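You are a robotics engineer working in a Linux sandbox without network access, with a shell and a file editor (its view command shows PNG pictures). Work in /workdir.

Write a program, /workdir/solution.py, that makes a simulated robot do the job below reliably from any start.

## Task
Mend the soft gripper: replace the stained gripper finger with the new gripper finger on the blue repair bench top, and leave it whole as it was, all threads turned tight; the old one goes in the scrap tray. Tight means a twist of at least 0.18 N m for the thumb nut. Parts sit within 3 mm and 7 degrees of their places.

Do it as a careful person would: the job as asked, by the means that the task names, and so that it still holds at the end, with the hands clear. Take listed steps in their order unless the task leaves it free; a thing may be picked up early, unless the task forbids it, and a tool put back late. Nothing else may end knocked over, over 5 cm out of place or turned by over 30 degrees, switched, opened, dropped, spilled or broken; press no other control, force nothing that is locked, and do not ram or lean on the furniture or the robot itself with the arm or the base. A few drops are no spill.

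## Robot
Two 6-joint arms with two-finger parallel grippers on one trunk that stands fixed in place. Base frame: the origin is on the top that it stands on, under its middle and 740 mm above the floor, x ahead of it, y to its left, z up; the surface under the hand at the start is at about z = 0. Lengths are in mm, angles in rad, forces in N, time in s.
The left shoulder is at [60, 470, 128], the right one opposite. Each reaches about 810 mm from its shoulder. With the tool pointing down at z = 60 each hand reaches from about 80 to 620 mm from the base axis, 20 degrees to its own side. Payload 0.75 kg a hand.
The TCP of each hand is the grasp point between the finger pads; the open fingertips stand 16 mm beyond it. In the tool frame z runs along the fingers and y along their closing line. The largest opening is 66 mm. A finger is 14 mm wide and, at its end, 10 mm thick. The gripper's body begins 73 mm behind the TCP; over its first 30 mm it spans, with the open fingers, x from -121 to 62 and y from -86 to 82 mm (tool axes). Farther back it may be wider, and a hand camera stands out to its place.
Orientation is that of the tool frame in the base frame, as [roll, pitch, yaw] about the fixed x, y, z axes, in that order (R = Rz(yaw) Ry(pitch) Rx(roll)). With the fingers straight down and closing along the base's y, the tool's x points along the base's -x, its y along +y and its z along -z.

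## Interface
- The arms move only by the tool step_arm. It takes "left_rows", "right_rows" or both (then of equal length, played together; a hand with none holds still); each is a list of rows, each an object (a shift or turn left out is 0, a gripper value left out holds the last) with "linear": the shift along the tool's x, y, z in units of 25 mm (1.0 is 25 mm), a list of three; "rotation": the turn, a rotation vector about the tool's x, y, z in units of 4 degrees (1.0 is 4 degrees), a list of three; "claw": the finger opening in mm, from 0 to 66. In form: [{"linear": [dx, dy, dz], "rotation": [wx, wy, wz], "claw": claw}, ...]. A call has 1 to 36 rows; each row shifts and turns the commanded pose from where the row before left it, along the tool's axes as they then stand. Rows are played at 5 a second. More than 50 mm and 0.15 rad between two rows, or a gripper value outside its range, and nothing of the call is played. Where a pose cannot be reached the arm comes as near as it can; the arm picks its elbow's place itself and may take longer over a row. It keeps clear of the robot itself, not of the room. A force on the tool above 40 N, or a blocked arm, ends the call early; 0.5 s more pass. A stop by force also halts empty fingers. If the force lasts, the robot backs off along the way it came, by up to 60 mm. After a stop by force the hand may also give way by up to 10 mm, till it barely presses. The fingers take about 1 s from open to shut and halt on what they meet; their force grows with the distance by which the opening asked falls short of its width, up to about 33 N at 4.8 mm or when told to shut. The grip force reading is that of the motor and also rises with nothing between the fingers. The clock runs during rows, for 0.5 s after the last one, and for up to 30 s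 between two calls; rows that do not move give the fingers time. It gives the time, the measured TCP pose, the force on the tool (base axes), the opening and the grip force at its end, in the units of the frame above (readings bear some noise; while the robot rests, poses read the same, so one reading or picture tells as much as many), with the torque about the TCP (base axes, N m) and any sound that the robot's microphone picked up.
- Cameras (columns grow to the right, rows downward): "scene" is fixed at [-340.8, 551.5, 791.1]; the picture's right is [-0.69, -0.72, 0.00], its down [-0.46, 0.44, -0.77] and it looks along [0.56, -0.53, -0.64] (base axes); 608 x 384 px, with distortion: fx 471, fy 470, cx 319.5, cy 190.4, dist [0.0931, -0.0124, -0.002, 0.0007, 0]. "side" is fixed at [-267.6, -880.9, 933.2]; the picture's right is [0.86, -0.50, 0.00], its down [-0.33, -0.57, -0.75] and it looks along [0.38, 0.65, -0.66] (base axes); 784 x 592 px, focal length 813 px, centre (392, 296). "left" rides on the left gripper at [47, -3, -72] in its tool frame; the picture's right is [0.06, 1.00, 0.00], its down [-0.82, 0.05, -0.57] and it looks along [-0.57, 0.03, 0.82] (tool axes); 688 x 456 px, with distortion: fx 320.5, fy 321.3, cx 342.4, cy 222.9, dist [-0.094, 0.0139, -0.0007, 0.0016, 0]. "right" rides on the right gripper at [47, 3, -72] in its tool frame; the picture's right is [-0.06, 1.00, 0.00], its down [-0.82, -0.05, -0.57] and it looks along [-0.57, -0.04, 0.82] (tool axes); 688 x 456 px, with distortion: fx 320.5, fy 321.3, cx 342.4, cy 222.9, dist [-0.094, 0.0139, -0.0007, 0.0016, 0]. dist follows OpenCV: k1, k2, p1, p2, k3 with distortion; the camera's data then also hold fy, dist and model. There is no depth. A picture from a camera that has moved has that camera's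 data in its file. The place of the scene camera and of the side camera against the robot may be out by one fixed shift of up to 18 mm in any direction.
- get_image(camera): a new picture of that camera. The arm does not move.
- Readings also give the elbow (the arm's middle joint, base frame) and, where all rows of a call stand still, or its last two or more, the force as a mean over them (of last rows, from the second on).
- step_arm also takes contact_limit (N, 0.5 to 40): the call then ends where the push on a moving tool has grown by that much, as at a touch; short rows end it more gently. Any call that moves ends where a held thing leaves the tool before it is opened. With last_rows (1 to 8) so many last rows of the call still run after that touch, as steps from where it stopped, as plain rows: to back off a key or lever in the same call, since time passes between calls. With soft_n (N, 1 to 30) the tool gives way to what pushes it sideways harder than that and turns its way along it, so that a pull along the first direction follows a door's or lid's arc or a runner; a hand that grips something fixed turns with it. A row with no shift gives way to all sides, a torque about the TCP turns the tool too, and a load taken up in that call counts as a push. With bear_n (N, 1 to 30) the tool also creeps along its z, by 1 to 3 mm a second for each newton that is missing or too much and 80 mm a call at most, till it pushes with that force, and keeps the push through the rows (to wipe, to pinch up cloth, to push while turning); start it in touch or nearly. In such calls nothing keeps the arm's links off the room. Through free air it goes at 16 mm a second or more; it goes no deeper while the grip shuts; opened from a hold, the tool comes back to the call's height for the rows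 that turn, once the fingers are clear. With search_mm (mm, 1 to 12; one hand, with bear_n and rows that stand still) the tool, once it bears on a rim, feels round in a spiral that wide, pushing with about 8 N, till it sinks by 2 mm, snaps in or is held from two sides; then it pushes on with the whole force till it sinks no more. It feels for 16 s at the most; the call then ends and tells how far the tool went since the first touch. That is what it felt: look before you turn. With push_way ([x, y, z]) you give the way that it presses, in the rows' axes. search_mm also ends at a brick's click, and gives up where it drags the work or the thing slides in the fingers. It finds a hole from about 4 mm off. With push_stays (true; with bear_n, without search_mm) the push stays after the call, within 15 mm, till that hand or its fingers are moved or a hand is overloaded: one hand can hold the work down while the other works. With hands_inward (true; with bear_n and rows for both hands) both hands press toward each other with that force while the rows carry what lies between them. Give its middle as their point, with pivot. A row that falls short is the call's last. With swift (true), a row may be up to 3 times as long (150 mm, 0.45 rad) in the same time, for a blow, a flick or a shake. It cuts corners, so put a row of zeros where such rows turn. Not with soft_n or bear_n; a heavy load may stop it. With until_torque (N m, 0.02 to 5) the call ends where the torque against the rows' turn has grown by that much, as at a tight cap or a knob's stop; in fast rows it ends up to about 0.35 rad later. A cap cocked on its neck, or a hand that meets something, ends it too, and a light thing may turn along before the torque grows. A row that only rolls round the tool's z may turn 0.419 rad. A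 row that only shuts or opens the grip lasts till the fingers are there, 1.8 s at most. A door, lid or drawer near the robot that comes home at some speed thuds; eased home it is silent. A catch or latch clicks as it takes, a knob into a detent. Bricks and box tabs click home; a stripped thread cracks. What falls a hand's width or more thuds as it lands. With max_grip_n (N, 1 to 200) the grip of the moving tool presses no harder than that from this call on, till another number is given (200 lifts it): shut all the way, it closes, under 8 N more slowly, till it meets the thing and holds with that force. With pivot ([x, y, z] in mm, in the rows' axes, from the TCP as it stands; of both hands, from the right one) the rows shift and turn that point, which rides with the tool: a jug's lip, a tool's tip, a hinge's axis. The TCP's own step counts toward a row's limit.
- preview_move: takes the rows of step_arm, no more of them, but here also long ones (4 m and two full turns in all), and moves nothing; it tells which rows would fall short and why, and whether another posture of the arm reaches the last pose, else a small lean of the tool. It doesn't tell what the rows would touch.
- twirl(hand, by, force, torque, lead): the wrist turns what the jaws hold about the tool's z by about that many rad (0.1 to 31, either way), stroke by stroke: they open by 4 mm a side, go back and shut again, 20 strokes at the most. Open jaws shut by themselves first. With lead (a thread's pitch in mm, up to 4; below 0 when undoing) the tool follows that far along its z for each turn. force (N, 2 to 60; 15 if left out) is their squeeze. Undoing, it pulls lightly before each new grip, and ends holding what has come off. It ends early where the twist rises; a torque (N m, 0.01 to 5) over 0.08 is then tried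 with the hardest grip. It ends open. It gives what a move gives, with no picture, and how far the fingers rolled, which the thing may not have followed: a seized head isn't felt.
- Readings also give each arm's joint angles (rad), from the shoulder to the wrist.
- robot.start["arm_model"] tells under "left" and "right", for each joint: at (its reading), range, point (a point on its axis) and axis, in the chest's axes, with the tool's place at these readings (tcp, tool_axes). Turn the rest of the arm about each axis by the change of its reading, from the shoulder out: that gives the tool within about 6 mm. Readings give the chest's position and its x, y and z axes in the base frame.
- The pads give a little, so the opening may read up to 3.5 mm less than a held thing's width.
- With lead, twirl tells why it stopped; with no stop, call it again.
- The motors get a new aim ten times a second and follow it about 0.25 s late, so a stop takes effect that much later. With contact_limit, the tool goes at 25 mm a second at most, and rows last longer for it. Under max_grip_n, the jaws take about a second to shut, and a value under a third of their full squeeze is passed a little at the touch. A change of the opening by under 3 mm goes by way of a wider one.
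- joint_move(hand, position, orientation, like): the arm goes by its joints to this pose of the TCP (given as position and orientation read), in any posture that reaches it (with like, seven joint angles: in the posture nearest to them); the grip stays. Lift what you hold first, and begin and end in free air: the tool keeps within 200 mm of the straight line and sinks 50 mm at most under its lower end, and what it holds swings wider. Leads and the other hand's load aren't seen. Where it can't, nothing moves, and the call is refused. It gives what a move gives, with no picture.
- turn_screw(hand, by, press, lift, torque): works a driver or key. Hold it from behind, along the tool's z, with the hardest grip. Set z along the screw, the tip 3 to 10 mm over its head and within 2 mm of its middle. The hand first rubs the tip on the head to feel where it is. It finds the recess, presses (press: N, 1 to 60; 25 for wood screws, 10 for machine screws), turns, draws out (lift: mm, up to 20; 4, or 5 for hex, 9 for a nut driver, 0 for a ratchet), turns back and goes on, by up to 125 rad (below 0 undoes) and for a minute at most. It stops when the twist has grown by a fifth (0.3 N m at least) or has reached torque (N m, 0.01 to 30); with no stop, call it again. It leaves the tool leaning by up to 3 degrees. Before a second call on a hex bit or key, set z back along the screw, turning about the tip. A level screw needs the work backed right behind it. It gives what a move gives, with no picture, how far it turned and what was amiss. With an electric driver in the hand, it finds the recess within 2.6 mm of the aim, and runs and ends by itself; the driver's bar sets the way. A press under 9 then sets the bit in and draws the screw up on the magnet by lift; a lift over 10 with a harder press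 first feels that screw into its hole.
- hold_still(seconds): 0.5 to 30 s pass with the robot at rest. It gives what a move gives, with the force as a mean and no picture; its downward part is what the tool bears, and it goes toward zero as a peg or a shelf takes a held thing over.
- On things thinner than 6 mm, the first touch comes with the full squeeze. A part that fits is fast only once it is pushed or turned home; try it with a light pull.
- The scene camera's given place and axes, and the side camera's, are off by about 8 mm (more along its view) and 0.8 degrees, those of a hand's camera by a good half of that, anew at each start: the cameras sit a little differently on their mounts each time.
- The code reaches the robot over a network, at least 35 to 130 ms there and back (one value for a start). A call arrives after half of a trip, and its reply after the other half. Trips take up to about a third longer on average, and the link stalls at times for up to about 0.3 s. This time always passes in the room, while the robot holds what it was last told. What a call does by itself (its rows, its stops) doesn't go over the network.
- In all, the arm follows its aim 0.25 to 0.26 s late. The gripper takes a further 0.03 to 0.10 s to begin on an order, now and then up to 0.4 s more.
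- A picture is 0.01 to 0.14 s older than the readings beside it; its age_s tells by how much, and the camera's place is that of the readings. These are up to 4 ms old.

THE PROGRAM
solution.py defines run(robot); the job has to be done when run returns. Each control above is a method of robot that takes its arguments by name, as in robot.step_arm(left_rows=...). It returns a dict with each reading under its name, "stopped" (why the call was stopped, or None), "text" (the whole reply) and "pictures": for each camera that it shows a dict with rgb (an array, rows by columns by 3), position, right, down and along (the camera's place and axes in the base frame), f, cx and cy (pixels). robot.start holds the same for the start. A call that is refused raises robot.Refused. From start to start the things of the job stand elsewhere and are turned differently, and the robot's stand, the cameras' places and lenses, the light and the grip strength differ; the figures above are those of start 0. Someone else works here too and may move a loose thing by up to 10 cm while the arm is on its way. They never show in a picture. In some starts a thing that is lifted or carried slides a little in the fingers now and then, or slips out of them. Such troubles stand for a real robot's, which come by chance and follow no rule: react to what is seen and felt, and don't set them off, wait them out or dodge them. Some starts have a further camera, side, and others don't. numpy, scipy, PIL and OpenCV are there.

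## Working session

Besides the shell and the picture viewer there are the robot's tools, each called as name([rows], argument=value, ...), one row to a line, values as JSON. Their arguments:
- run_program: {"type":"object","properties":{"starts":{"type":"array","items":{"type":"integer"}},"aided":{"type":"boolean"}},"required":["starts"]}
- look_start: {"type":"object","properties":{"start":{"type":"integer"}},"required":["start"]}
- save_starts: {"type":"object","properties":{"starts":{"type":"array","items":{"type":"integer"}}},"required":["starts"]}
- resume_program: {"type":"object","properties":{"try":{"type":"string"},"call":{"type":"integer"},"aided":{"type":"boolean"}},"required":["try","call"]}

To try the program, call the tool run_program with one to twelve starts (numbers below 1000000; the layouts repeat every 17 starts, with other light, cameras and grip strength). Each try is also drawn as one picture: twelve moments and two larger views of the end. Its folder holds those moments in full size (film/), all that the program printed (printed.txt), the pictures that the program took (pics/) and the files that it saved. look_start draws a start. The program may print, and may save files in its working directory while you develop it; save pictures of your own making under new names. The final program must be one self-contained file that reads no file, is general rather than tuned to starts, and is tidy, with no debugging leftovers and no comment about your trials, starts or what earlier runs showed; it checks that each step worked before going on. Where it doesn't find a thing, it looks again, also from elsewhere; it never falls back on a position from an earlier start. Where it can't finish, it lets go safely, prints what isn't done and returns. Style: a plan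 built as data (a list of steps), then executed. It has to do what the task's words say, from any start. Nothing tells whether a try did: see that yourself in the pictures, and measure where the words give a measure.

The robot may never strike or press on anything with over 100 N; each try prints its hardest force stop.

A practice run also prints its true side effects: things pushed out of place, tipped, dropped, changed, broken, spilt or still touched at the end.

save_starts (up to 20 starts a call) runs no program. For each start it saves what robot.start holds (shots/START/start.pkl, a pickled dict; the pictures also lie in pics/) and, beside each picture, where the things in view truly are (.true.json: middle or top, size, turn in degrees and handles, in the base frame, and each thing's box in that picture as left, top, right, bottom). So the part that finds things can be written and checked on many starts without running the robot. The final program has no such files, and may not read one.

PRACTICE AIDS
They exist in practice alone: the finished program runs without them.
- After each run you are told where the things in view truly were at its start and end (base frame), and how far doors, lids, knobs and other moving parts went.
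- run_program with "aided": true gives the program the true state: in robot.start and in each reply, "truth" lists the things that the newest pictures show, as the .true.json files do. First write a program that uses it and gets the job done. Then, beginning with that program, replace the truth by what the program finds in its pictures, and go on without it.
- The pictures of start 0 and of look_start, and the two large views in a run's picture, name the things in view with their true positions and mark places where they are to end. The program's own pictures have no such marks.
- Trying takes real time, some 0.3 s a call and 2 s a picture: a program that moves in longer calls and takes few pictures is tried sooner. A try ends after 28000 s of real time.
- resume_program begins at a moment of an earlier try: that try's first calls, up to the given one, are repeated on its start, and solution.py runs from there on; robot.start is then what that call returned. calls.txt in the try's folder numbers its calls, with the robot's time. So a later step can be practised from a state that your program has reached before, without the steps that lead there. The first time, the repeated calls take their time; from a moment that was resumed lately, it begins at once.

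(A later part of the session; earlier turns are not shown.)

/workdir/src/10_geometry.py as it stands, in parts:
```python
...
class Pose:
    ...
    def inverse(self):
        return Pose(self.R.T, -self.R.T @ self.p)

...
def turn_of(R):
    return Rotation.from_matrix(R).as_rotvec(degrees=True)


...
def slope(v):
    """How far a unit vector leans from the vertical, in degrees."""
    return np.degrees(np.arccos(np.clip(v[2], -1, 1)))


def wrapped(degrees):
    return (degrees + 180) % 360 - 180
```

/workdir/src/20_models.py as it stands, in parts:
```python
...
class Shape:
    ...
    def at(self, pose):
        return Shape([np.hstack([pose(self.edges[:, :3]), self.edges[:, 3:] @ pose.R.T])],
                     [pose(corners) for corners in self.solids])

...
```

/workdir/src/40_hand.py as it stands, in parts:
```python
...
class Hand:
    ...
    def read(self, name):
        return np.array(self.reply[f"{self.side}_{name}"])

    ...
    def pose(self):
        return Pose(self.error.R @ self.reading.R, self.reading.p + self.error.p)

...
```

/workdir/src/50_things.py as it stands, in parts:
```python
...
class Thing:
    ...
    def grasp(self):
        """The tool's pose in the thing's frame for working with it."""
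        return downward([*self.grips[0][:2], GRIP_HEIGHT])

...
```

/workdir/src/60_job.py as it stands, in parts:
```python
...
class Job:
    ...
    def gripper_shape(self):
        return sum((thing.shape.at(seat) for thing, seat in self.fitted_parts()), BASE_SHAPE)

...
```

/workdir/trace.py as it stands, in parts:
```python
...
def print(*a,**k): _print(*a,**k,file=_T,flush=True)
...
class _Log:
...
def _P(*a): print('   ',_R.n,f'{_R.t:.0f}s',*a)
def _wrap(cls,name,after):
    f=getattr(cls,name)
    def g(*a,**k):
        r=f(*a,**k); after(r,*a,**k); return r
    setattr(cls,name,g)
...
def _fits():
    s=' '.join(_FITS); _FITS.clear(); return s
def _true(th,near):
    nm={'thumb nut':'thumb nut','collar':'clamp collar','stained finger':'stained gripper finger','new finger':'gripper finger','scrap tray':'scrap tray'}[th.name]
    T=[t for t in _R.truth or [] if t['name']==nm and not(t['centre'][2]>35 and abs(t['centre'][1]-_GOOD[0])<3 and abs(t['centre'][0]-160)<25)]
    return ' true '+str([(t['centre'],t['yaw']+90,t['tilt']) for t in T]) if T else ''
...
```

```bash
cd /workdir && cat src/50_things.py && sed -n 1,300p src/60_job.py
```

```text
# ------------------------------------------------------------------------------------------------ things

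UP, DOWN, LEFT, RIGHT = (0, 0, 1), (0, 0, -1), (0, 1, 0), (0, -1, 0)
GRIP_HEIGHT = 20.0  # of the TCP above the underside of what it holds


def attitudes(rolls, pitches, step):
    """Groups of rotation matrices: for each roll, every pitch and heading."""
    return [Rotation.from_euler("xyz", list(product([roll], pitches, range(0, 360, step))), degrees=True).as_matrix()
            for roll in rolls]


@dataclass(eq=False)
class Thing:
    name: str
    shape: Shape
    colour: str
    width: float
    middle: tuple  # in its own frame, as are the next two
    grips: tuple  # points that the jaws can close on; the first is the one to work with
    ups: tuple  # the sides that may be up when it is put down
    attitudes: list  # how it may come to lie
    seat: float = 0.0  # the height of its underside on the soft gripper
    is_round: bool = False
    is_threaded: bool = False
    place: Pose = None  # where it is known to be
    lost_at: np.ndarray = None  # where to look first if its place is not known
    hold: Pose = None  # how it sits in the tool frame while it is held
    hold_is_seen: bool = False

    @property
    def grasp(self):
        """The tool's pose in the thing's frame for working with it."""
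        return downward([*self.grips[0][:2], GRIP_HEIGHT])

    @property
    def is_well_held(self):
        offset = self.hold(self.grasp.p)
        return (self.hold_is_seen and (abs(offset) < [3.5 if self.is_round else 8, 3.5, 5]).all()
                and slope(-self.hold.R[:, 2]) < (4 if self.is_threaded else 8))

    def found_at(self, pose):
        """Notes its place. A round thing that stands almost level is taken to stand level."""
        lean = slope(pose.R[:, 2])
        if self.is_round and lean > 90 and DOWN in self.ups:
            pose, lean = pose @ Pose().turned_about(self.middle, [180, 0, 0]), 180 - lean
        if self.is_round and not 10 < lean < 170:
            pose = Pose(turn([180 * (lean > 90), 0, 0]), pose(self.middle)) @ Pose(p=np.negative(self.middle))
        self.place = pose

    def guesses(self, picture, camera, pixels, highest):
        """The poses in which it would show an outline most like this one, on the bench or up to that much higher."""
        corners = self.shape.corners - self.middle
        fits = [picture.outline_poses(pixels, camera, corners, group, height)
                for group in self.attitudes for height in sorted({0, highest})]
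        fits = fits[:1] + sorted(fits[1:], key=lambda fit: fit[0])[:7]
        return [pose @ Pose(p=np.negative(self.middle)) for misfit, pose in fits if misfit < 0.2 * np.ptp(pixels, axis=0).max()]

    def slid(self):
        """Ways that it may sit after sliding between the jaws."""
        return [self.hold.turned_about(self.hold(self.grips[0]), [0, pitch, 0]).moved([0, 0, depth])
                for pitch, depth in ((0, 0), (0, 8), *product((-15, 15, -35, 35, -55, 55, -80, 80), [5]))]

    def grasps(self, yaw):
        """Tool poses for taking it where it lies, each with a cost. A round thing that stands level leaves the
        heading free; the given one is then preferred."""
        R, lowest = self.place.R, self.place(self.shape.corners)[:, 2].min()
        is_free = self.is_round and abs(R[2, 2]) > 0.95
        frame = turn([0, 0, yaw if is_free else heading(R[:, 2 if self.is_round else 0])])
        if not self.is_round and slope(R[:, 2]) < 8:
            frame = R
        is_up = min(slope(R @ up) for up in self.ups) < 15
        pitches = [0] if is_up or not self.is_round else [0, 16, -30, *Hand.PITCHES]
        for (rank, grip), turned, pitch, spare in product(enumerate(self.grips), range(-180, 180, 15 if is_free else 180),
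                                                          pitches, (0, 6)):
            point, tilt = self.place(grip), np.radians(pitch)
            depth = (point[2] - lowest - 4 - 7 * abs(np.sin(tilt))) / np.cos(tilt)
            tool = (Pose(frame, point) @ downward([0, 0, 0], turned) @ Pose(turn([0, pitch, 0]))
                    @ Pose(p=[5 * np.sin(tilt), 0, min(depth, 12) - 16 - spare]))
            left_over = self.levelling(tool.inverse @ self.place)[1]
            yield 40 * (rank + (spare > 0)) + abs(turned) / 10 + abs(pitch) / 5 + max(left_over, 15), tool

    def levelling(self, hold):
        """The hand's lean that brings the thing nearest to standing right, and the tilt that it is left with."""
        options = []
        for up in self.ups:
            way = -hold.R @ up
            pitch = -np.degrees(np.arctan2(way[0], way[2]))
            leans = [turn([0, angle, 0]) for angle in (np.clip(pitch, *Hand.PITCHES), *Hand.PITCHES)]
            leans += [turn([roll, 0, 0]) for roll in (-68, 68) if not self.is_round]
            options += [(lean, slope(lean @ way)) for lean in leans]
        return min(options, key=lambda option: option[1] + norm(turn_of(option[0])) / 5)


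def things_for(side):
    """The things of the job, for a stained finger on that side (+1 or -1) of the soft gripper."""
    finger = dict(shape=FINGER_SHAPE if side < 0 else FINGER_SHAPE.at(MIRROR), width=32, middle=(-43.5, -side, 10),
                  grips=[(x, -side * y, 10) for x, y in ((4, 0), (-32, 1.5), (-52, 4))], seat=30,
                  attitudes=attitudes((0, 180), [0], 4) + attitudes(range(0, 360, 30), (-25, -12, 0, 12, 25), 6))
    return dict(
        nut=Thing("thumb nut", NUT_SHAPE, "brass", 26, (0, 0, 8), [(0, 0, 11)], [UP],
                  attitudes((0, 180, 90, 48, 25, 70, 115, 135, 155), [0], 10), 64, is_round=True, is_threaded=True),
        collar=Thing("collar", COLLAR_SHAPE, "blue", 28, (0, 0, 7), [(0, 0, 7)], [UP, DOWN],
                     attitudes((0, 90, 18, 36, 54, 72), [0], 10), 50, is_round=True),
        old=Thing("stained finger", colour="brown", ups=[UP, DOWN, LEFT, RIGHT], **finger),
        new=Thing("new finger", colour="green", ups=[UP], **finger),
        tray=Thing("scrap tray", TRAY_SHAPE, "red", 130, (0, 0, 15), [], [UP], attitudes([0], [0], 3)))


# ------------------------------------------------------------------------------------------------ the job

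VIEW_HEIGHT = 220.0
REST = dict(left=(190, 310, VIEW_HEIGHT), right=(250, -290, VIEW_HEIGHT))
SURVEY = dict(left=[(110, 230), (260, 220), (30, 280), (200, 60), (90, 70), (340, 90), (220, 380)],
              right=[(130, -250), (280, -200), (200, -40), (30, -230), (90, -70), (340, -60), (280, -360)])
SET_ASIDE = dict(left=(-40, 10, -90), right=(90, 155, 25, -40))  # how far ahead of the studs things are put down
TIGHT = 0.18  # N m


class Job:
    def __init__(self, robot):
        self.robot = robot
        self.hands = {side: Hand(robot, side) for side in ("left", "right")}
        self.base = None  # the pose of the soft gripper
        self.side = -1  # of the stained finger
        self.things = things_for(self.side)
        self.stack = ["old", "collar", "nut"]  # what is on the stud
        self.blocked = []  # tool poses that the hand did not get down to

    # ---- knowing where things are

    @property
    def stud(self):
        return self.base @ Pose(p=[0, self.side * STUD_OFFSET, 0])

    def key_of(self, thing):
        return next(key for key in self.things if self.things[key] is thing)

    def is_fitted(self, thing):
        return self.key_of(thing) in self.stack

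    def fitted_parts(self):
        """The parts on the soft gripper, each with its pose in the soft gripper's frame."""
        seats = {key: Pose(p=[0, self.side * STUD_OFFSET, thing.seat]) for key, thing in self.things.items()}
        return ([(self.things[key], seats[key]) for key in self.stack]
                + [(self.things[key], MIRROR @ seats[key]) for key in ("new", "collar", "nut")])

    def gripper_shape(self):
        return sum((thing.shape.at(seat) for thing, seat in self.fitted_parts()), BASE_SHAPE)

    def others(self, thing):
        """All parts but this one, each with its pose."""
        return ([(part, self.base @ seat) for part, seat in self.fitted_parts()]
                + [(part, part.place) for part in self.things.values() if part.place and part is not thing])

    def obstacles(self, thing):
        return sum((part.shape.at(place) for part, place in self.others(thing)), BASE_SHAPE.at(self.base))

    def correct_pose(self, hand, picture):
        """Corrects the hand's pose by the soft gripper in its picture; tells whether that was seen."""
        eye, matches = hand.camera.inverse, []
        for spread in ([0.7] * 3 + [2.5] * 3, [3, 3, 4, 9, 9, 9], [3, 3, 4, 14, 14, 9]):
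            matches.append(picture.fit(self.gripper_shape(), eye @ self.base, eye @ level(hand.pose.p), spread,
                                       hand.own_mask(picture)))
            if matches[-1].good(0.64, 70):
                break
        match = max(matches, key=lambda match: match.evidence)
        if match.good(0.54, 70):
            hand.correct(self.base @ match.pose.inverse @ hand.mount.inverse)
        return match.good(0.54, 70)

    def sight(self, hand):
        picture = hand.look()
        if not self.correct_pose(hand, picture):
            raise Trouble("the soft gripper is not seen")
        return picture

    def locate(self, hand, picture, thing, guesses, spread, least=0.5):
        """The pose near one of the guesses in which the picture shows a thing best, or None."""
        spread = np.array(spread, float) * [1, 1, not thing.is_round, 1, 1, 1]
        mask = hand.jaws_mask(picture, 1) if thing is hand.load else hand.own_mask(picture)
        eye, coloured, matches = hand.camera.inverse, picture.coloured(thing.colour), []
        for guess in guesses:
            match = picture.fit(thing.shape, eye @ guess, eye @ Pose(guess.R, guess(thing.middle)), spread, mask)
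            covered = picture.cover(thing.shape.at(match.pose), 0) & ~mask
            if match.good(least, 24) and covered.any() and coloured[covered].mean() > 0.25:
                matches.append(match)
        return hand.camera @ max(matches, key=lambda match: match.evidence).pose if matches else None

    def patches(self, hand, picture, thing):
        """The largest patches of a thing's colour that are neither other parts nor printed on the leaflet: the
        outline of each, about where it lies, and whether that is at the soft gripper."""
        alike = ("brass", "brown") if thing.colour in ("brass", "brown") else (thing.colour,)
        twins = sum((part.shape.at(place) for part, place in self.others(thing) if part.colour in alike), Shape())
        mask = hand.own_mask(picture) | picture.cover(twins.at(hand.camera.inverse), 5)
        found = []
        for pixels, on_white in picture.patches(thing.colour, mask):
            spot = picture.cast(pixels, hand.camera, 15).mean(0)
            at_gripper = self.obstacles_at_gripper().clearance(spot) < 35
            if (at_gripper or not on_white) and norm(spot - hand.shoulder) < 700 and spot[0] > -120:
                found.append((pixels, spot, at_gripper))
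        return sorted(found, key=lambda patch: -len(patch[0]))[:3]

    def obstacles_at_gripper(self):
        return self.gripper_shape().at(self.base)

    def recognise(self, hand, picture, thing):
        """Looks for a loose thing in a picture, in any attitude; notes its place and tells whether it was seen."""
        patches = self.patches(hand, picture, thing)
        if any(at_gripper for _, _, at_gripper in patches):
            sighted = self.correct_pose(hand, picture)
            patches = [patch for patch in self.patches(hand, picture, thing) if sighted or not patch[2]]
        guesses = [thing.place] if thing.place else []
        for pixels, _, at_gripper in patches:
            guesses += thing.guesses(picture, hand.camera, pixels, 75 * at_gripper)
        twins = [place(part.middle) for part, place in self.others(thing) if part.colour == thing.colour]
        guesses = [guess for guess in guesses if all(norm(guess(thing.middle) - twin) > 18 for twin in twins)]
        place = self.locate(hand, picture, thing, guesses, [2.5, 2.5, 4, 6, 6, 4], 0.55)
        if place:
            thing.found_at(place)
        return bool(place)

    def view(self, hand, spot, turned=False):
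        """Takes a picture of a spot on the bench, looking ahead or else away from the shoulder."""
        facing = level([*spot[:2], VIEW_HEIGHT], hand.bearing(np.r_[spot[:2], 0]) if turned else 0)
        x, y, z = facing([-60, 0, 0])
        hand.rise()
        with suppress(Trouble):
            hand.travel(downward([np.clip(x, 70 if abs(y) < 150 else -40, 310), y, z], facing.yaw))
        return hand.look()

    def find(self, hand, thing):
        """Looks for a loose thing: where it was, where its colour shows, then all over the hand's side."""
        first = thing.place(thing.middle) if thing.place else thing.lost_at
        views = [(first, turned) for turned in (False, True) if first is not None]
        views += [(spot, turned) for turned in (False, True) for spot in SURVEY[hand.side]]
        followed = []
        while views:
            picture = self.view(hand, *views.pop(0))
            if self.recognise(hand, picture, thing):
                return
            for _, spot, _ in reversed(self.patches(hand, picture, thing)):
                if len(followed) < 6 and all(norm(spot - other) > 40 for other in followed):
                    followed.append(spot)
                    views[:0] = [(spot, False), (spot, True)]
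        raise OutOfReach(f"the {hand.side} hand does not find the {thing.name}")

    def recognise_gripper(self, hand, picture):
        """Fits the soft gripper to each pair of brass nuts; the stained finger tells its side."""
        mask = hand.own_mask(picture)
        nuts = [picture.cast(pixels, hand.camera, 76).mean(0) for pixels, _ in picture.patches("brass", mask)]
        eye = hand.camera.inverse
        for a, b in permutations(nuts, 2):
            if abs(norm(a - b) - 2 * STUD_OFFSET) < 15:
                guess = level([*(a + b)[:2] / 2, 0], heading(a - b) - 90)
                match = picture.fit(self.gripper_shape(), eye @ guess, eye @ guess.raised(76), [3, 3, 3, 4, 4, 8], mask)
                if match.good(0.62, 200):
                    green = [picture.coloured("green")[picture.cover(FINGER_SHAPE.at(
                        match.pose @ Pose(p=[0, side * STUD_OFFSET, 30])), 0)].sum() for side in (-1, 1)]
                    self.side = -1 if green[0] < green[1] else 1
                    self.things = things_for(self.side)
                    return match.pose
        return None

    def see_on_stud(self, hand, stud, thing):
        """Looks at a stud from above; gives the thing's pose in the stud's frame, or None."""
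        picture = self.sight(hand)
        place = self.locate(hand, picture, thing, [stud.raised(thing.seat + 2)], [0.7, 0.7, 3, 1, 1, 4])
        return stud.inverse @ place if place else None

    # ---- taking, carrying and putting down

    def check_hold(self, hand, picture=None):
        """Makes sure that the load is still held and, from a picture, how."""
        thing = hand.load
        if not hand.grips(thing):
            raise Trouble(f"the {thing.name} has slipped out")
        if picture:
            place = (self.locate(hand, picture, thing, [hand.pose @ thing.hold], [1.5, 1.5, 1, 2, 2, 2], 0.66)
                     or self.locate(hand, picture, thing, [hand.pose @ hold for hold in thing.slid()], [5, 6, 4, 4, 4, 4]))
            thing.hold_is_seen = bool(place)
            if place:
                thing.hold = hand.pose.inverse @ place

    def choose(self, hand, options):
        """The cheapest option (a cost, a tool pose and more) that the arm reaches. Poses cost extra if they were
        blocked before, or if the gripper's body comes near the leaflet behind the soft gripper."""
        def cost(option):
            tool = option[1]
            x, y, _ = self.base.inverse(tool([-121, 0, -73]))
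            blocked = sum(norm(tool.p - other.p) < 4 and norm(turn_of(tool.R @ other.R.T)) < 20 for other in self.blocked)
            return option[0] + 60 * blocked + (y > -100) * max(0, x - 170) / 2

        options = [option for option in options if abs(hand.twist(option[1])) <= hand.TWIST]
        for option in sorted(options, key=cost)[:40]:
            if hand.reaches(option[1]):
                return option[1:]
        raise OutOfReach(f"the {hand.side} arm does not reach there")

    def working_yaw(self, hand, thing, point):
        """The hand's heading for fitting a thing: the nut is to be screwed on with one long roll."""
        return hand.bearing(point) + hand.TWIST - 2 if thing.is_threaded else self.base.yaw

    def choose_grasp(self, hand, thing):
        """A tool pose for taking a loose thing, and an opening with which the jaws have room there."""
        obstacles, hulls = self.obstacles(thing), {spare: hand_hull(thing.width + spare) for spare in (20, 11)}
        grasps = thing.grasps(self.working_yaw(hand, thing, thing.place(thing.middle)))
        return self.choose(hand, [(cost - spare / 2 + 50 * max(0, 3 - obstacles.clearance(tool(hull))), tool,
                                   thing.width + spare) for (cost, tool), (spare, hull) in product(grasps, hulls.items())])

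    def hover_over_loose(self, hand, thing):
        """Brings the open jaws over a loose thing and looks again from close by; gives the pose to grasp it at."""
        tool, opening = self.choose_grasp(hand, thing)
        for _ in range(3):
            hand.set_jaws(opening)
            hand.travel(tool.backed(55))
            if not self.recognise(hand, hand.look(), thing):
                raise Trouble(f"the {thing.name} is no longer where it was")
            tool, opening = self.choose_grasp(hand, thing)
            if hand.is_at(tool.backed(55), 20, 20, 18) and abs(opening - hand.opening) < 3:
                return tool
        raise Trouble(f"it is not clear how the {thing.name} lies")

    def hover_over_fitted(self, hand, thing):
        """Brings the open jaws over the uppermost thing on the stud; gives the pose to grasp it at."""
        tool = self.stud.raised(thing.seat) @ thing.grasp
        hand.set_jaws(thing.width + 20)
        hand.travel(tool.raised(55))
        seen = self.see_on_stud(hand, self.stud, thing)
        self.stack.pop()
        thing.place = self.stud.raised(thing.seat)
        if not seen:
            raise Trouble(f"the {thing.name} is not seen on the stud")
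        return tool

    def take(self, hand, thing):
        """Picks a thing up from wherever it is, unless the hand has it already."""
        if hand.load is thing:
            return
        if not self.is_fitted(thing):
            self.find(hand, thing)
            if thing.is_threaded and norm(thing.place.p - self.stud.raised(thing.seat + 4).p) < 9:
                self.stack.append("nut")
                thing.place = None
        if self.is_fitted(thing) and thing.is_threaded:
            return self.unscrew(hand, thing)
        tool = self.hover_over_fitted(hand, thing) if self.is_fitted(thing) else self.hover_over_loose(hand, thing)
        self.blocked.append(tool)
        hand.go(tool.backed(32), 3, 8, 8)
        hand.go(tool.backed(17), 1.5, 4, 8)
        hand.lower(tool)
        if not hand.is_at(tool, 4, 4, 4):
            raise Trouble(f"the jaws do not get round the {thing.name}")
        hand.set_jaws(0)
        if not hand.grips(thing):
            raise Trouble(f"the jaws missed the {thing.name}")
        self.blocked.pop()
        self.lift(hand, thing, Pose(tool.R, hand.pose.p).inverse @ thing.place)

    def take_well(self, hand, thing):
        """Takes a thing for fitting it. If it lies or sits awkwardly, it is stood in a clear place and taken anew."""
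        for _ in range(5):
            self.take(hand, thing)
            if thing.is_well_held:
                return
            self.put_aside(hand)
        raise Trouble(f"the {thing.name} does not get well into the hand")

    def lift(self, hand, thing, hold):
        x, _, z = hold(thing.grips[0])
        hand.load, thing.place = thing, None
        thing.hold = hold.moved([x, 0, z] - hold(thing.grips[0]) if thing.is_round else 0)
        hand.rise(self.passing_height(hand, [hand.pose]), 6)
        self.check_hold(hand, hand.look())

    def bulk(self, hand):
        """Points on the hand and its load, in the tool frame."""
        return np.vstack([hand_hull(hand.opening), hand.load.hold(hand.load.shape.edges[:, :3])])

    def passing_height(self, hand, poses):
        """The lowest height of the TCP at which hand and load are well clear of everything in all these poses."""
        bulk = self.bulk(hand)
        return 20 + self.obstacles(hand.load).lift_over(np.vstack([pose.at_height(0)(bulk) for pose in poses]), 15)

    def carry(self, hand, goal):
        """Takes the load to a goal, no higher than the things on the way call for. A finger is turned beside the
        soft gripper, where its tip has room."""
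        legs = [goal]
        if not hand.load.is_round and not hand.is_at(goal, 80, np.inf, 20):
            beside = self.base([0, np.sign(hand.shoulder[1]) * 220, 0])
            legs = [hand.twisted(beside, hand.twist(hand.pose)), Pose(goal.R, beside), goal]
            if hand.is_at(goal, np.inf, np.inf, 20):
                legs = legs[1:]
        for leg in legs:
            height = self.passing_height(hand, hand.way(hand.pose, leg, 20))
            hand.rise(height, 7)
            hand.go(leg.at_height(max(height, leg.p[2])), 10, 9, degrees=4)
            self.check_hold(hand)
        hand.go(goal, 10, 9, 15, 4)

    def standing(self, hand, spot, yaw, obstacles):
        """The tool's pose, with that heading, that sets the load down at a spot as upright as the hand allows."""
        thing = hand.load
        tool = downward([0, 0, 0], yaw) @ Pose(thing.levelling(thing.hold)[0])
        tool = tool.moved([*spot[:2], 0] - tool(thing.hold(thing.middle)))
        return tool.raised(obstacles.lift_over(tool(self.bulk(hand)), 0))
```

```bash
cd /workdir && sed -n 301,600p src/60_job.py; cat src/70_plan.py; cat trace.py; cat build.sh st.sh
```

```text
    def put_down(self, hand, spots, yaws, room):
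        """Sets the load down at the best of these spots and headings, with that much room round it if possible."""
        thing, obstacles, bulk = hand.load, self.obstacles(hand.load), self.bulk(hand)

        def option(rank, spot, yaw):
            tool = self.standing(hand, spot, yaw, obstacles)
            cramped = max(0, room - obstacles.clearance(tool(bulk))) if room else 0
            return rank + 5 * cramped + abs(hand.twist(tool) - hand.twist(hand.pose)) / 30, tool, spot, yaw

        tool, spot, yaw = self.choose(hand, [option(rank, spot, yaw) for rank, spot in enumerate(spots) for yaw in yaws])
        self.carry(hand, tool.raised(22))
        self.check_hold(hand, hand.look())
        if not hand.is_at(tool := self.standing(hand, spot, yaw, obstacles), 12, 40, 8):
            self.carry(hand, tool.raised(22))
        hand.lower(tool, 2)
        self.check_hold(hand)
        if thing.hold_is_seen and hand.pose.p[2] > tool.p[2] + 10:
            self.blocked.append(tool)
            raise Trouble(f"something is in the way of the {thing.name}")
        self.let_go(hand)

    def put_aside(self, hand):
        sign = np.sign(hand.shoulder[1])
        spots = [self.base([x, sign * y, 0]) for y in (165, 220) for x in SET_ASIDE[hand.side]]
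        self.put_down(hand, spots, hand.pose.yaw + 180 + np.arange(0, 360, 30), 25)

    def let_go(self, hand):
        thing = hand.load
        thing.place, thing.hold, hand.load = hand.pose @ thing.hold, None, None
        hand.set_jaws(thing.width + 22)
        hand.rise()

    # ---- at the stud

    def on_stud(self, hand, height):
        """The tool's pose that has the load on the stud's axis, with its underside at that height."""
        thing = hand.load
        tool = self.stud.raised(height) @ thing.hold.inverse
        if thing.is_round:
            tool = tool.turned_about(self.stud.p, [0, 0, self.working_yaw(hand, thing, self.stud.p) + 180 - tool.yaw])
        return tool

    def line_up(self, hand):
        """Brings the load's hole just over the stud."""
        self.carry(hand, self.on_stud(hand, STUD_TOP + 20))
        for _ in range(2):
            self.check_hold(hand, self.sight(hand))
            if not hand.load.is_well_held:
                raise Trouble(f"the {hand.load.name} has slid in the jaws")
            if hand.is_at(self.on_stud(hand, STUD_TOP + 14), 7, 16, 3):
                break
            hand.go(self.on_stud(hand, STUD_TOP + 14), 2, 6, 8)
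        hand.go(self.on_stud(hand, STUD_TOP + 6), 0.9, 4.5, 8)

    def slide_home(self, hand):
        """Lets the load down the stud onto its seat; where it catches, feels round for the way on."""
        seated = self.on_stud(hand, hand.load.seat)
        for _ in range(7):
            height = hand.pose.p[2]
            hand.lower(seated, 2)
            self.check_hold(hand)
            if hand.is_at(seated, 4, 2.5, 5):
                return
            if hand.pose.p[2] > height - 2:
                hand.bear(6, [{}] * 3, search_mm=3)
            if norm((hand.pose.p - seated.p)[:2]) > 4 or hand.pose.p[2] < seated.p[2] - 2.5:
                break
        raise Trouble(f"the {hand.load.name} does not go home")

    def reach_for_nut(self, hand, stud, twist):
        """Brings the open jaws down round the nut on a stud; gives the height of its underside."""
        nut = self.things["nut"]
        hand.set_jaws(nut.width + 20)
        hand.travel(hand.twisted(stud.raised(hand.SAFE_HEIGHT).p, twist))
        seen = self.see_on_stud(hand, stud, nut)
        if not seen:
            raise Trouble("the thumb nut is not seen on the stud")
        tool = hand.twisted(stud.raised(seen.p[2] + GRIP_HEIGHT).p, twist)
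        hand.go(tool.raised(18), 1.5, 4, 8)
        hand.lower(tool)
        return seen.p[2]

    def regrip_nut(self, hand, stud, height, twist, grip=200):
        """Opens the jaws, rolls the wrist back, and grips the nut, whose underside is at that height."""
        nut = self.things["nut"]
        hand.set_jaws(nut.width + 12)
        hand.roll(hand.twist(hand.pose) - twist)
        hand.go(hand.twisted(stud.raised(height + GRIP_HEIGHT).p, twist), 2, 2.5, 8)
        hand.set_jaws(0, grip)
        if not hand.grips(nut):
            raise Trouble("the jaws missed the thumb nut")

    def comes_off(self, hand):
        """Pulls lightly at what the jaws hold; tells whether it rises."""
        height = hand.pose.p[2]
        hand.bear(-4, [{}] * 7)
        return hand.pose.p[2] > height + 1.5

    def unscrew(self, hand, nut):
        try:
            height = self.reach_for_nut(hand, self.stud, -hand.TWIST)
            for _ in range(14):
                self.regrip_nut(hand, self.stud, height, -hand.TWIST)
                if not hand.roll(-2 * hand.TWIST, PITCH):
                    raise Trouble("the thumb nut does not turn")
                height = min(height + 2 * hand.TWIST / 360 * PITCH, STUD_TOP - 2)
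                if height > STUD_TOP - 4 and self.comes_off(hand):
                    break
            else:
                raise Trouble("the thumb nut does not come off")
        finally:
            self.stack.remove("nut")
            nut.place = self.stud.raised(nut.seat + 2)
        self.lift(hand, nut, nut.grasp.inverse)

    def tighten_on(self, hand, stud):
        nut = self.things["nut"]
        if self.reach_for_nut(hand, stud, 30) > nut.seat + 3.5:
            raise Trouble("the thumb nut is not down on the collar")
        self.regrip_nut(hand, stud, nut.seat, 30)
        for _ in range(30):
            hand.roll(3)
            if hand.read("torque")[2] > TIGHT and hand.torque() > 1.6 * TIGHT:
                hand.set_jaws(nut.width + 20)
                return hand.rise()
        raise Trouble("the thumb nut does not get tight")

    # ---- steps

    def calibrate(self, hand):
        if not hand.calibrate(Picture(self.robot.start["pictures"][hand.side])):
            hand.set_jaws(hand.OPEN)
            if not any(hand.calibrate(self.view(hand, spot)) for spot in SURVEY[hand.side][:2]):
                raise Trouble("the jaws are not recognised in the picture")

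    def withdraw(self, hand):
        hand.travel(downward(REST[hand.side]))

    def find_gripper(self, hand):
        for spot in ((220, -20), (220, 90), (220, -140), (320, 0), (140, -60)):
            found = self.recognise_gripper(hand, self.view(hand, spot))
            if found:
                break
        else:
            raise Trouble("the soft gripper is not found")
        seen = hand.camera @ found
        self.base = level([*seen.p[:2], 0], seen.yaw)
        hand.correct(self.base @ found.inverse @ hand.mount.inverse)
        first_read, first_true = hand.reading.p, hand.pose.p
        hand.travel(downward(self.base.p + [-30, np.sign(hand.shoulder[1]) * 170, VIEW_HEIGHT]))
        self.sight(hand)
        # The way that the hand went between the two pictures tells how the soft gripper is truly turned.
        in_base = self.base.inverse @ hand.pose
        askew = heading(hand.reading.p - first_read) - heading(hand.pose.p - first_true)
        self.base = level(self.base.p, self.base.yaw + askew)
        hand.correct(self.base @ in_base)

    def take_bearings(self, hand):
        for offset in ((0, 0, 180), (-30, 60, 220), (-50, 0, 220)):
            hand.travel(downward(self.base.p + offset))
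            if self.correct_pose(hand, hand.look()):
                return
        raise Trouble("the soft gripper is not seen")

    def set_aside(self, hand, thing):
        self.take(hand, thing)
        self.put_aside(hand)
        self.find(hand, thing)

    def lies_in_tray(self, hand, finger):
        tray = self.things["tray"]
        self.find(hand, tray)
        self.find(hand, finger)
        return (abs(tray.place.inverse(finger.place(finger.middle))) < [35, 48, 12]).all()

    def scrap(self, hand, finger):
        tray = self.things["tray"]
        if hand.load or self.is_fitted(finger) or not self.lies_in_tray(hand, finger):
            self.take(hand, finger)
            self.carry(hand, downward([*tray.place.p[:2], 110], self.base.yaw).moved([30, 0, 0]))
            if not self.recognise(hand, hand.look(), tray):
                self.find(hand, tray)
            askew = (hand.pose @ finger.hold).yaw - hand.pose.yaw
            self.put_down(hand, [tray.place.p], tray.place.yaw - askew + np.array([0, 180]), 0)
            if not self.lies_in_tray(hand, finger):
                raise Trouble("the stained finger is not in the tray")

    def fit(self, hand, thing):
        self.take_well(hand, thing)
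        self.line_up(hand)
        self.slide_home(hand)
        self.let_go(hand)
        self.stack.append(self.key_of(thing))
        thing.place = None
        seen = self.see_on_stud(hand, self.stud, thing)
        if not seen or norm(seen.p[:2]) > 2.5 or abs(seen.p[2] - thing.seat) > 4 or abs(seen.yaw) > 6:
            raise Trouble(f"the {thing.name} does not sit in its place")

    def start_thread(self, hand, nut):
        self.take_well(hand, nut)
        for feel_round in (False, True):
            self.line_up(hand)
            hand.lower(self.on_stud(hand, STUD_TOP - 2), 2)
            if feel_round:
                hand.bear(6, [{}] * 3, search_mm=3)
            hand.bear(4, [{"rotation": [0, 0, 2 * hand.TWIST / 16 / 4]}] * 16, until_torque=0.15)
            self.check_hold(hand)
            if not self.comes_off(hand):
                self.let_go(hand)
                self.stack.append("nut")
                nut.place = None
                return
        raise Trouble("the thread does not take")

    def run_down(self, hand, nut):
        height = self.reach_for_nut(hand, self.stud, hand.TWIST)
        for _ in range(14):
            self.regrip_nut(hand, self.stud, height, hand.TWIST, 12)
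            if not hand.roll(2 * hand.TWIST, PITCH, until_torque=0.1):
                hand.set_jaws(nut.width + 20)
                return hand.rise()
            height = max(height - 2 * hand.TWIST / 360 * PITCH, nut.seat)
        raise Trouble("the thumb nut does not come to a stop")

    def tighten(self, hand):
        self.tighten_on(hand, self.stud)

    def tighten_other(self, hand):
        self.tighten_on(hand, self.base @ Pose(p=[0, -self.side * STUD_OFFSET, 0]))

    # ---- between tries

    def other(self, hand):
        return self.hands["left" if hand.side == "right" else "right"]

    def make_room(self, hand):
        self.withdraw(self.other(hand))

    def recover(self, hand):
        """After a failed try: notes a lost load, frees the jaws and rises."""
        thing = hand.load
        if thing and not hand.grips(thing):
            thing.lost_at, thing.hold, hand.load = (hand.came_from.p + hand.pose.p) / 2, None, None
        if hand.load:
            hand.rise(self.passing_height(hand, [hand.pose]), 7)
            self.check_hold(hand, hand.look())
        else:
            if hand.read("grip_force") > 4 and hand.opening > 10:
                hand.set_jaws(hand.opening + 14)
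            hand.rise()
            hand.set_jaws(hand.OPEN)

    def give_up(self, hand):
        """Sets down what the hand holds, and gets out of the way."""
        if hand.load:
            self.put_aside(hand)
        self.withdraw(hand)


# ------------------------------------------------------------------------------------------------ the plan

class Step(NamedTuple):
    what: str
    action: Callable
    hand: str  # the other one takes over if a loose part is out of this one's reach
    thing: str = None
    tries: int = 3


PLAN = [
    Step("find how the right camera sits", Job.calibrate, "right"),
    Step("find how the left camera sits", Job.calibrate, "left"),
    Step("find the soft gripper", Job.find_gripper, "right"),
    Step("find where the left hand truly is", Job.take_bearings, "left"),
    Step("find the scrap tray", Job.find, "right", "tray"),
    Step("unscrew the thumb nut", Job.take, "right", "nut", 8),
    Step("set the thumb nut aside", Job.set_aside, "right", "nut", 8),
    Step("set the collar aside", Job.set_aside, "right", "collar", 8),
    Step("put the stained finger in the scrap tray", Job.scrap, "right", "old", 10),
    Step("fit the new finger", Job.fit, "left", "new", 12),
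    Step("put the collar back", Job.fit, "right", "collar", 12),
    Step("start the thumb nut on its thread", Job.start_thread, "right", "nut", 12),
    Step("run the thumb nut down", Job.run_down, "right", "nut"),
    Step("turn the thumb nut tight", Job.tighten, "right"),
    Step("see that the other thumb nut is tight too", Job.tighten_other, "left"),
    Step("move the hands clear", Job.withdraw, "left"),
]


def attempt(job, action, *arguments):
    """Runs an action; gives the trouble that it met, if any."""
    try:
        action(job, *arguments)
    except (Trouble, job.robot.Refused) as trouble:
        print(f"  {trouble}")
        return trouble
    return None


def carry_out(job, step):
    print(step.what)
    hand = next((hand for hand in job.hands.values() if hand.load), job.hands[step.hand])
    things = [job.things[step.thing]] if step.thing else []
    for _ in range(step.tries):
        trouble = attempt(job, Job.make_room, hand) or attempt(job, step.action, hand, *things)
        if not trouble:
            return True
        if attempt(job, Job.recover, hand):
            attempt(job, Job.recover, hand)
        if isinstance(trouble, OutOfReach) and not hand.load:
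            hand = job.other(hand)
    attempt(job, Job.give_up, hand)
    return False


def run(robot):
    job = Job(robot)
    for number, step in enumerate(PLAN):
        if not carry_out(job, step):
            print("Not done: " + "; ".join(left.what for left in PLAN[number:]))
            return
    print("Done: the new finger is fitted, both thumb nuts are tight, and the stained finger lies in the scrap tray.")


# ======== development only
import pickle as _pk, sys as _sys, types as _ty, io as _io
np.set_printoptions(precision=1, suppress=True, linewidth=250)
_print=print; _T=open('trace.txt','w')
def print(*a,**k): _print(*a,**k,file=_T,flush=True)
_M=_ty.ModuleType('sol'); _sys.modules['sol']=_M
for _c in (Pose,Shape,Thing,Hand,Job): _c.__module__='sol'; setattr(_M,_c.__name__,_c)
class _Log:
    def __init__(s,r): s._r=r; s.start=r.start; s.Refused=r.Refused; s.L=[('start','',{},r.start)]; s.n=0; s.t=r.start['time_s']; s.truth=None
    def __getattr__(s,name):
        def f(**k):
            r=getattr(s._r,name)(**k); s.n+=1; s.t=r.get('time_s',s.t)
            if name=='get_image': s.truth=r.get('truth')
            s.L.append((name,s.n,k,r))
            if r.get('stopped'): print('      STOP',s.n,r['stopped'])
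            x=[l for l in r['text'].split('\n') if l and not l.startswith(('left_','right_','chest','time_s','left joints','right joints','stopped in',' taken'))]
            if x and name!='get_image': print('      TEXT',x)
            return r
        return f
    def save(s): _pk.dump(s.L,open('log.pkl','wb'))
def _P(*a): print('   ',_R.n,f'{_R.t:.0f}s',*a)
def _wrap(cls,name,after):
    f=getattr(cls,name)
    def g(*a,**k):
        r=f(*a,**k); after(r,*a,**k); return r
    setattr(cls,name,g)
def _st(h):
    s=f"F{h.read('force')} Tz{h.read('torque')[2]:.2f} w{h.opening}/{float(h.read('grip_force')):.0f}"
    if h.load and _J.base: w=_J.stud.inverse@h.pose@h.load.hold; s+=f' load@stud{w.p}' if norm(w.p[:2])<20 else ''
    return s
_wrap(Hand,'shift',lambda r,h,g,stride=40,**o:_P('shift' if o.get('contact_limit',99)>20 else 'lower',h.side[0],g.p,'gap',g.p-h.pose.p,turn_of(g.R@h.pose.R.T),_st(h)))
_wrap(Hand,'bear',lambda r,h,f,rows,**o:_P('bear',f,len(rows),o,h.pose.p,_st(h)))
_wrap(Hand,'roll',lambda r,h,d,*a,**o:_P('roll',round(d),o,h.pose.p,'twist',round(h.twist(h.pose)),_st(h)))
_wrap(Hand,'set_jaws',lambda r,h,w,*a:_P('jaws',w,h.pose.p,_st(h)))
_wrap(Hand,'settle',lambda r,h:_P('settle',h.pose.p,_st(h)))
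_wrap(Job,'choose_grasp',lambda r,j,h,t:_P('grasp',r[2]))
_wrap(Hand,'torque',lambda r,h:_P('torque',round(r,3)))
_FITS=[]
_wrap(Picture,'fit',lambda r,*a,**k:_FITS.append(f'{r.share:.2f}/{r.count}'))
def _fits():
    s=' '.join(_FITS); _FITS.clear(); return s
def _true(th,near):
    nm={'thumb nut':'thumb nut','collar':'clamp collar','stained finger':'stained gripper finger','new finger':'gripper finger','scrap tray':'scrap tray'}[th.name]
    T=[t for t in _R.truth or [] if t['name']==nm and not(t['centre'][2]>35 and abs(t['centre'][1]-_GOOD[0])<3 and abs(t['centre'][0]-160)<25)]
    return ' true '+str([(t['centre'],t['yaw']+90,t['tilt']) for t in T]) if T else ''
_GOOD=[38]
_wrap(Job,'sight',lambda r,j,h:_P('sight',_fits(),turn_of(h.error.R),h.error.p))
_wrap(Job,'locate',lambda r,j,h,p,t,g,s:_P('locate',t.name,_fits(),*((r(t.middle),round(r.yaw,1),'tilt',np.degrees(r.R[:2,2]),*(('hold',(h.pose.inverse@r).p,np.degrees((h.pose.inverse@r).R[:2,2])) if t is h.load else ())) if r else ('NONE',g(t.middle))),_true(t,g)))
_wrap(Job,'recognise_gripper',lambda r,j,h,p:_P('gripper',_fits(),j.side))
_co=carry_out
def _save(job,name):
    b=_io.BytesIO(); p=_pk.Pickler(b); p.persistent_id=lambda o:'r' if o is _R else None; p.dump((job,_R.n)); open(name,'wb').write(b.getvalue())
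def _load(path):
    u=_pk.Unpickler(open('/workdir/runs/'+path,'rb')); u.persistent_load=lambda i:_R; job,_R.n=u.load(); return job
def carry_out(job,step):
    k=PLAN.index(step); _save(job,f'step{k}.pkl'); print(f'== step {k} call {_R.n} t={_R.t:.0f} ',end='')
    r=_co(job,step)
    if step.action.__name__=='find_gripper' and r: print('    base',job.base.p,job.base.yaw); _GOOD[0]=38 if job.base.p[1]<25 else 88
    return r
_run=run
_ji=Job.__init__
def _init(s,r):
    global _J; _J=s; _ji(s,r)
Job.__init__=_init
RESUME=None; UNTIL=99; EXPERIMENT=None
def run(robot):
    global _R,_J
    _R=_Log(robot)
    try:
        if RESUME:
            _J=_load(f'{RESUME[0]}/step{RESUME[1]}.pkl'); _GOOD[0]=38 if _J.base.p[1]<25 else 88
            if EXPERIMENT: return EXPERIMENT(_J)
            for step in PLAN[RESUME[1]:UNTIL]:
                if not carry_out(_J,step): print('Not done'); return
        elif EXPERIMENT:
            job=Job(_R)
            for step in PLAN[:UNTIL]: assert carry_out(job,step)
            EXPERIMENT(job)
        else: _run(_R)
    finally:
        _R.save(); L=open('trace.txt').read().split('\n')
        _print('\n'.join([l[:110] for l in L if l.startswith(('  ','Done','Not')) and not l.startswith('   ')][-6:]))
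#!/bin/bash
# build.sh -> final program;  build.sh trace.py [x.py] -> with development tracing
cd /workdir; cat src/*.py "$@" > solution.py; python3 -c "import ast;ast.parse(open('solution.py').read())"
#!/bin/bash
# st.sh RUN STEP [maxlines] [width]: trace of one step
awk -v k="$2" '/^== step/{on=($3==k)} on' /workdir/runs/$1/trace.txt | sed -E 's/ +/ /g; s/\[ /[/g; s/ \]/]/g; s/; the commanded pose is now the measured one//' | cut -c1-${4:-190} | head -${3:-60}
```

```bash
cd /workdir && cat dev.py t27.py; time python3 t27.py $(seq 0 36)
```

```text
import glob,pickle,time
src=''.join(open(f).read() for f in sorted(glob.glob('/workdir/src/*.py')))
exec(compile(src,'src','exec'))
np.set_printoptions(precision=2, suppress=True, linewidth=200)
def load(run):
    d=glob.glob(f'/workdir/runs/{run}'+('' if run.endswith('/') else '*'))[0]
    L=pickle.load(open(d+'/log.pkl','rb')); out=[]; last=None
    for n,tag,k,r in L:
        if 'left_position' in r: last=r
        if n=='get_image':
            c=Picture(r['pictures'][k['camera']]); c.name=k['camera']; c.read=last; c.tag=tag; c.truth=r.get('truth'); out.append(c)
    return L,out
def overlay(c,shape,pose,mask=None,k=2,im=None,col=(255,0,255)):
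    if im is None:
        im=c.rgb.copy()
        if mask is not None: im[mask]=im[mask]*.7+[40,0,0]
        im=cv2.resize(im.astype(np.uint8),None,fx=k,fy=k,interpolation=cv2.INTER_CUBIC)
    P=shape.edges[:,:3]; P=P[~shape.hides(P,pose.inverse.p)]; uv=c.project(pose(P)); uv=uv[c.inside(uv,mask)]
    for u in uv: cv2.circle(im,tuple(np.round(((u+.5)*k-.5)*8).astype(int)),7,col,-1,cv2.LINE_AA,3)
    return im
def sheet(ims,cols,name='/workdir/v/a.png'):
    ims=[np.uint8(i) for i in ims]; ims=ims+[ims[0]*0]*(-len(ims)%cols)
    cv2.imwrite(name,np.vstack([np.hstack(ims[i:i+cols]) for i in range(0,len(ims),cols)])[...,::-1])
exec(open('dev.py').read())
import sys
for s in sys.argv[1:]:
    S=pickle.load(open(f'shots/{s}/start.pkl','rb'))
    class R: start=S
    out=[]
    for side in('left','right'):
        h=Hand(R,side); c=Picture(S['pictures'][side]); F=[]
        f=c.fit
        c.fit=lambda *a,**k:(F.append(f(*a,**k)),F[-1])[1]
        ok=h.calibrate(c); out.append(f"{ok} {len(F)} {F[-1].share:.2f} {(h.mount.p-h.nominal_mount.p).round(0)}")
    print(s,*out)
0 True 1 0.90 [-3.  1.  3.] True 1 0.92 [-1. -1. -7.]
1 True 1 0.92 [-2.  0. -7.] True 1 0.93 [-0.  6. -9.]
2 True 1 0.93 [ 4. -0. -2.] True 1 0.84 [ 4. -2. -7.]
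3 True 1 0.90 [ 4. -2. -3.] True 1 0.91 [ 3. -1. -3.]
4 True 1 0.90 [-3.  3. -2.] True 1 0.89 [ 2. -1.  3.]
5 True 1 0.91 [ 5. -1.  4.] True 1 0.81 [ 6. -2. -3.]
6 True 1 0.90 [-2.  1.  2.] True 1 0.92 [ 1.  4. -4.]
7 True 1 0.92 [-2. -2.  0.] True 1 0.92 [-4. -0. -5.]
8 True 1 0.91 [4. 0. 4.] True 1 0.92 [ 1. -2. -7.]
9 True 1 0.91 [-2. -0.  4.] True 1 0.93 [ 1.  3. -4.]
10 True 1 0.93 [-1. -6.  2.] True 1 0.89 [ 0. -2. -0.]
11 True 1 0.93 [ 6. -0. -2.] True 1 0.90 [-0. -2.  4.]
12 True 1 0.93 [-0. -3.  1.] True 1 0.92 [ 6. -2. -3.]
13 True 1 0.88 [-7.  2.  2.] True 1 0.93 [ 5.  2. -2.]
14 True 1 0.87 [-3.  4. 10.] True 1 0.89 [ 1. -3.  2.]
15 True 1 0.88 [ 4. -1. -2.] True 1 0.92 [ 5.  1. -5.]
16 True 1 0.93 [ 7. -2. -1.] True 1 0.90 [-0. -2.  2.]
17 True 1 0.91 [ 1.  2. -3.] True 1 0.90 [ 2.  4. -1.]
18 True 1 0.91 [-0.  0.  3.] True 1 0.93 [-4.  2. -5.]
19 True 1 0.91 [ 0. -4.  4.] True 1 0.92 [-3.  0. -1.]
20 True 1 0.90 [-1.  2. -8.] True 1 0.90 [-4.  1.  3.]
21 True 1 0.88 [ 4.  1. -1.] True 1 0.89 [-8. -1.  1.]
22 True 1 0.89 [-3. -4.  8.] True 1 0.92 [  2.   2. -14.]
23 True 1 0.89 [-5. -5.  8.] True 1 0.92 [-0.  2.  2.]
24 True 1 0.90 [ 1. -3.  4.] True 1 0.91 [-5.  6.  8.]
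25 True 1 0.92 [ 4. -7.  2.] True 1 0.92 [ 4.  3. -1.]
26 True 1 0.88 [ 3. -0. -3.] True 1 0.91 [-1.  2. -0.]
27 True 1 0.89 [ 1.  2. -1.] True 1 0.88 [-0. -3.  4.]
28 True 2 0.84 [-12.   0.  14.] True 1 0.90 [-3. -4.  2.]
29 True 1 0.89 [-4.  4.  5.] True 1 0.90 [-8. -0.  5.]
30 True 1 0.91 [ 1. -0.  3.] True 1 0.90 [-1. -2.  5.]
31 True 1 0.90 [ 4. -2. -1.] True 1 0.88 [-2. -2.  6.]
32 True 1 0.91 [-2. -3.  6.] True 1 0.93 [ 4.  4. -5.]
33 True 1 0.90 [-5.  4.  4.] True 1 0.90 [-0.  3.  8.]
34 True 1 0.92 [-1.  2. -2.] True 1 0.92 [2. 0. 0.]
35 True 1 0.90 [1. 2. 0.] True 1 0.89 [ 1. -3.  3.]
36 True 1 0.90 [ 2.  5. -8.] True 1 0.89 [-0. -2.  3.]
real	0m36.590s
user	1m6.087s
sys	0m2.174s
```

```bash
cd /workdir && python3 - <<'EOF'
s=open('trace.py').read()
s=s.replace("_wrap(Job,'choose_grasp',lambda r,j,h,t:_P('grasp',r[2]))",
"_wrap(Job,'choose_grasp',lambda r,j,h,t:_P('grasp',r[0].p,'yaw',round(wrapped(r[0].yaw-180)),'lean',round(slope(-r[0].R[:,2])),'open',r[1]))\n_wrap(Hand,'reaches',lambda r,h,g:r or _P('unreachable',g.p,round(wrapped(g.yaw-180)),round(slope(-g.R[:,2]))))")
s=s.replace("_wrap(Job,'sight',lambda r,j,h:_P('sight',_fits(),turn_of(h.error.R),h.error.p))",
"_wrap(Job,'correct_pose',lambda r,j,h,p:_P('sight',r,_fits(),turn_of(h.error.R),h.error.p))")
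a=s.index("_wrap(Job,'locate'"); b=s.index("\n",a)
s=s[:a]+"""def _loc(r,j,h,p,t,g,*a):
    if r:
        x=[r(t.middle),round(r.yaw,1),'tilt',round(slope(r.R[:,2]),1)]
        if t is h.load: k=h.pose.inverse@r; x+=['hold',k(t.grasp.p),np.degrees(k.R[:2,2])]
    else: x=['NONE',len(g)]
    _P('locate',t.name,_fits(),*x,_true(t,g))
_wrap(Job,'locate',_loc)"""+s[b:]
open('trace.py','w').write(s)
EOF
sed -i 's/obstacles_at_gripper()/gripper_shape().at(self.base)/' src/60_job.py && python3 - <<'EOF'
s=open('/workdir/src/60_job.py').read()
s=s.replace("""    def gripper_shape().at(self.base)""","XXX") 
import re
print([l for l in s.split('\n') if 'obstacles_at' in l or 'gripper_shape().at' in l])
EOF
ls runs | tr '\n' ' '
```

```text
['            at_gripper = self.gripper_shape().at(self.base).clearance(spot) < 35', '    def obstacles_at_gripper(self):', '        return self.gripper_shape().at(self.base)']
002_start0 003_start0 004_start0 005_start0 006_start0 007_start0 008_start0 009_start0 010_start1 010_start10 010_start11 010_start12 010_start13 010_start15 010_start16 010_start2 010_start3 010_start4 010_start7 010_start9 011_start0 011_start1 011_start10 011_start12 011_start13 011_start15 011_start16 011_start2 011_start3 011_start4 011_start7 011_start9 012_start0 012_start7 013_start0 013_start7 014_start0 014_start1 014_start10 014_start12 014_start13 014_start15 014_start16 014_start2 014_start3 014_start4 014_start5 014_start9 015_start4 016_start15 016_start17 016_start18 016_start19 016_start20 016_start21 016_start23 016_start24 016_start25 016_start28 016_start29 016_start31 
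```

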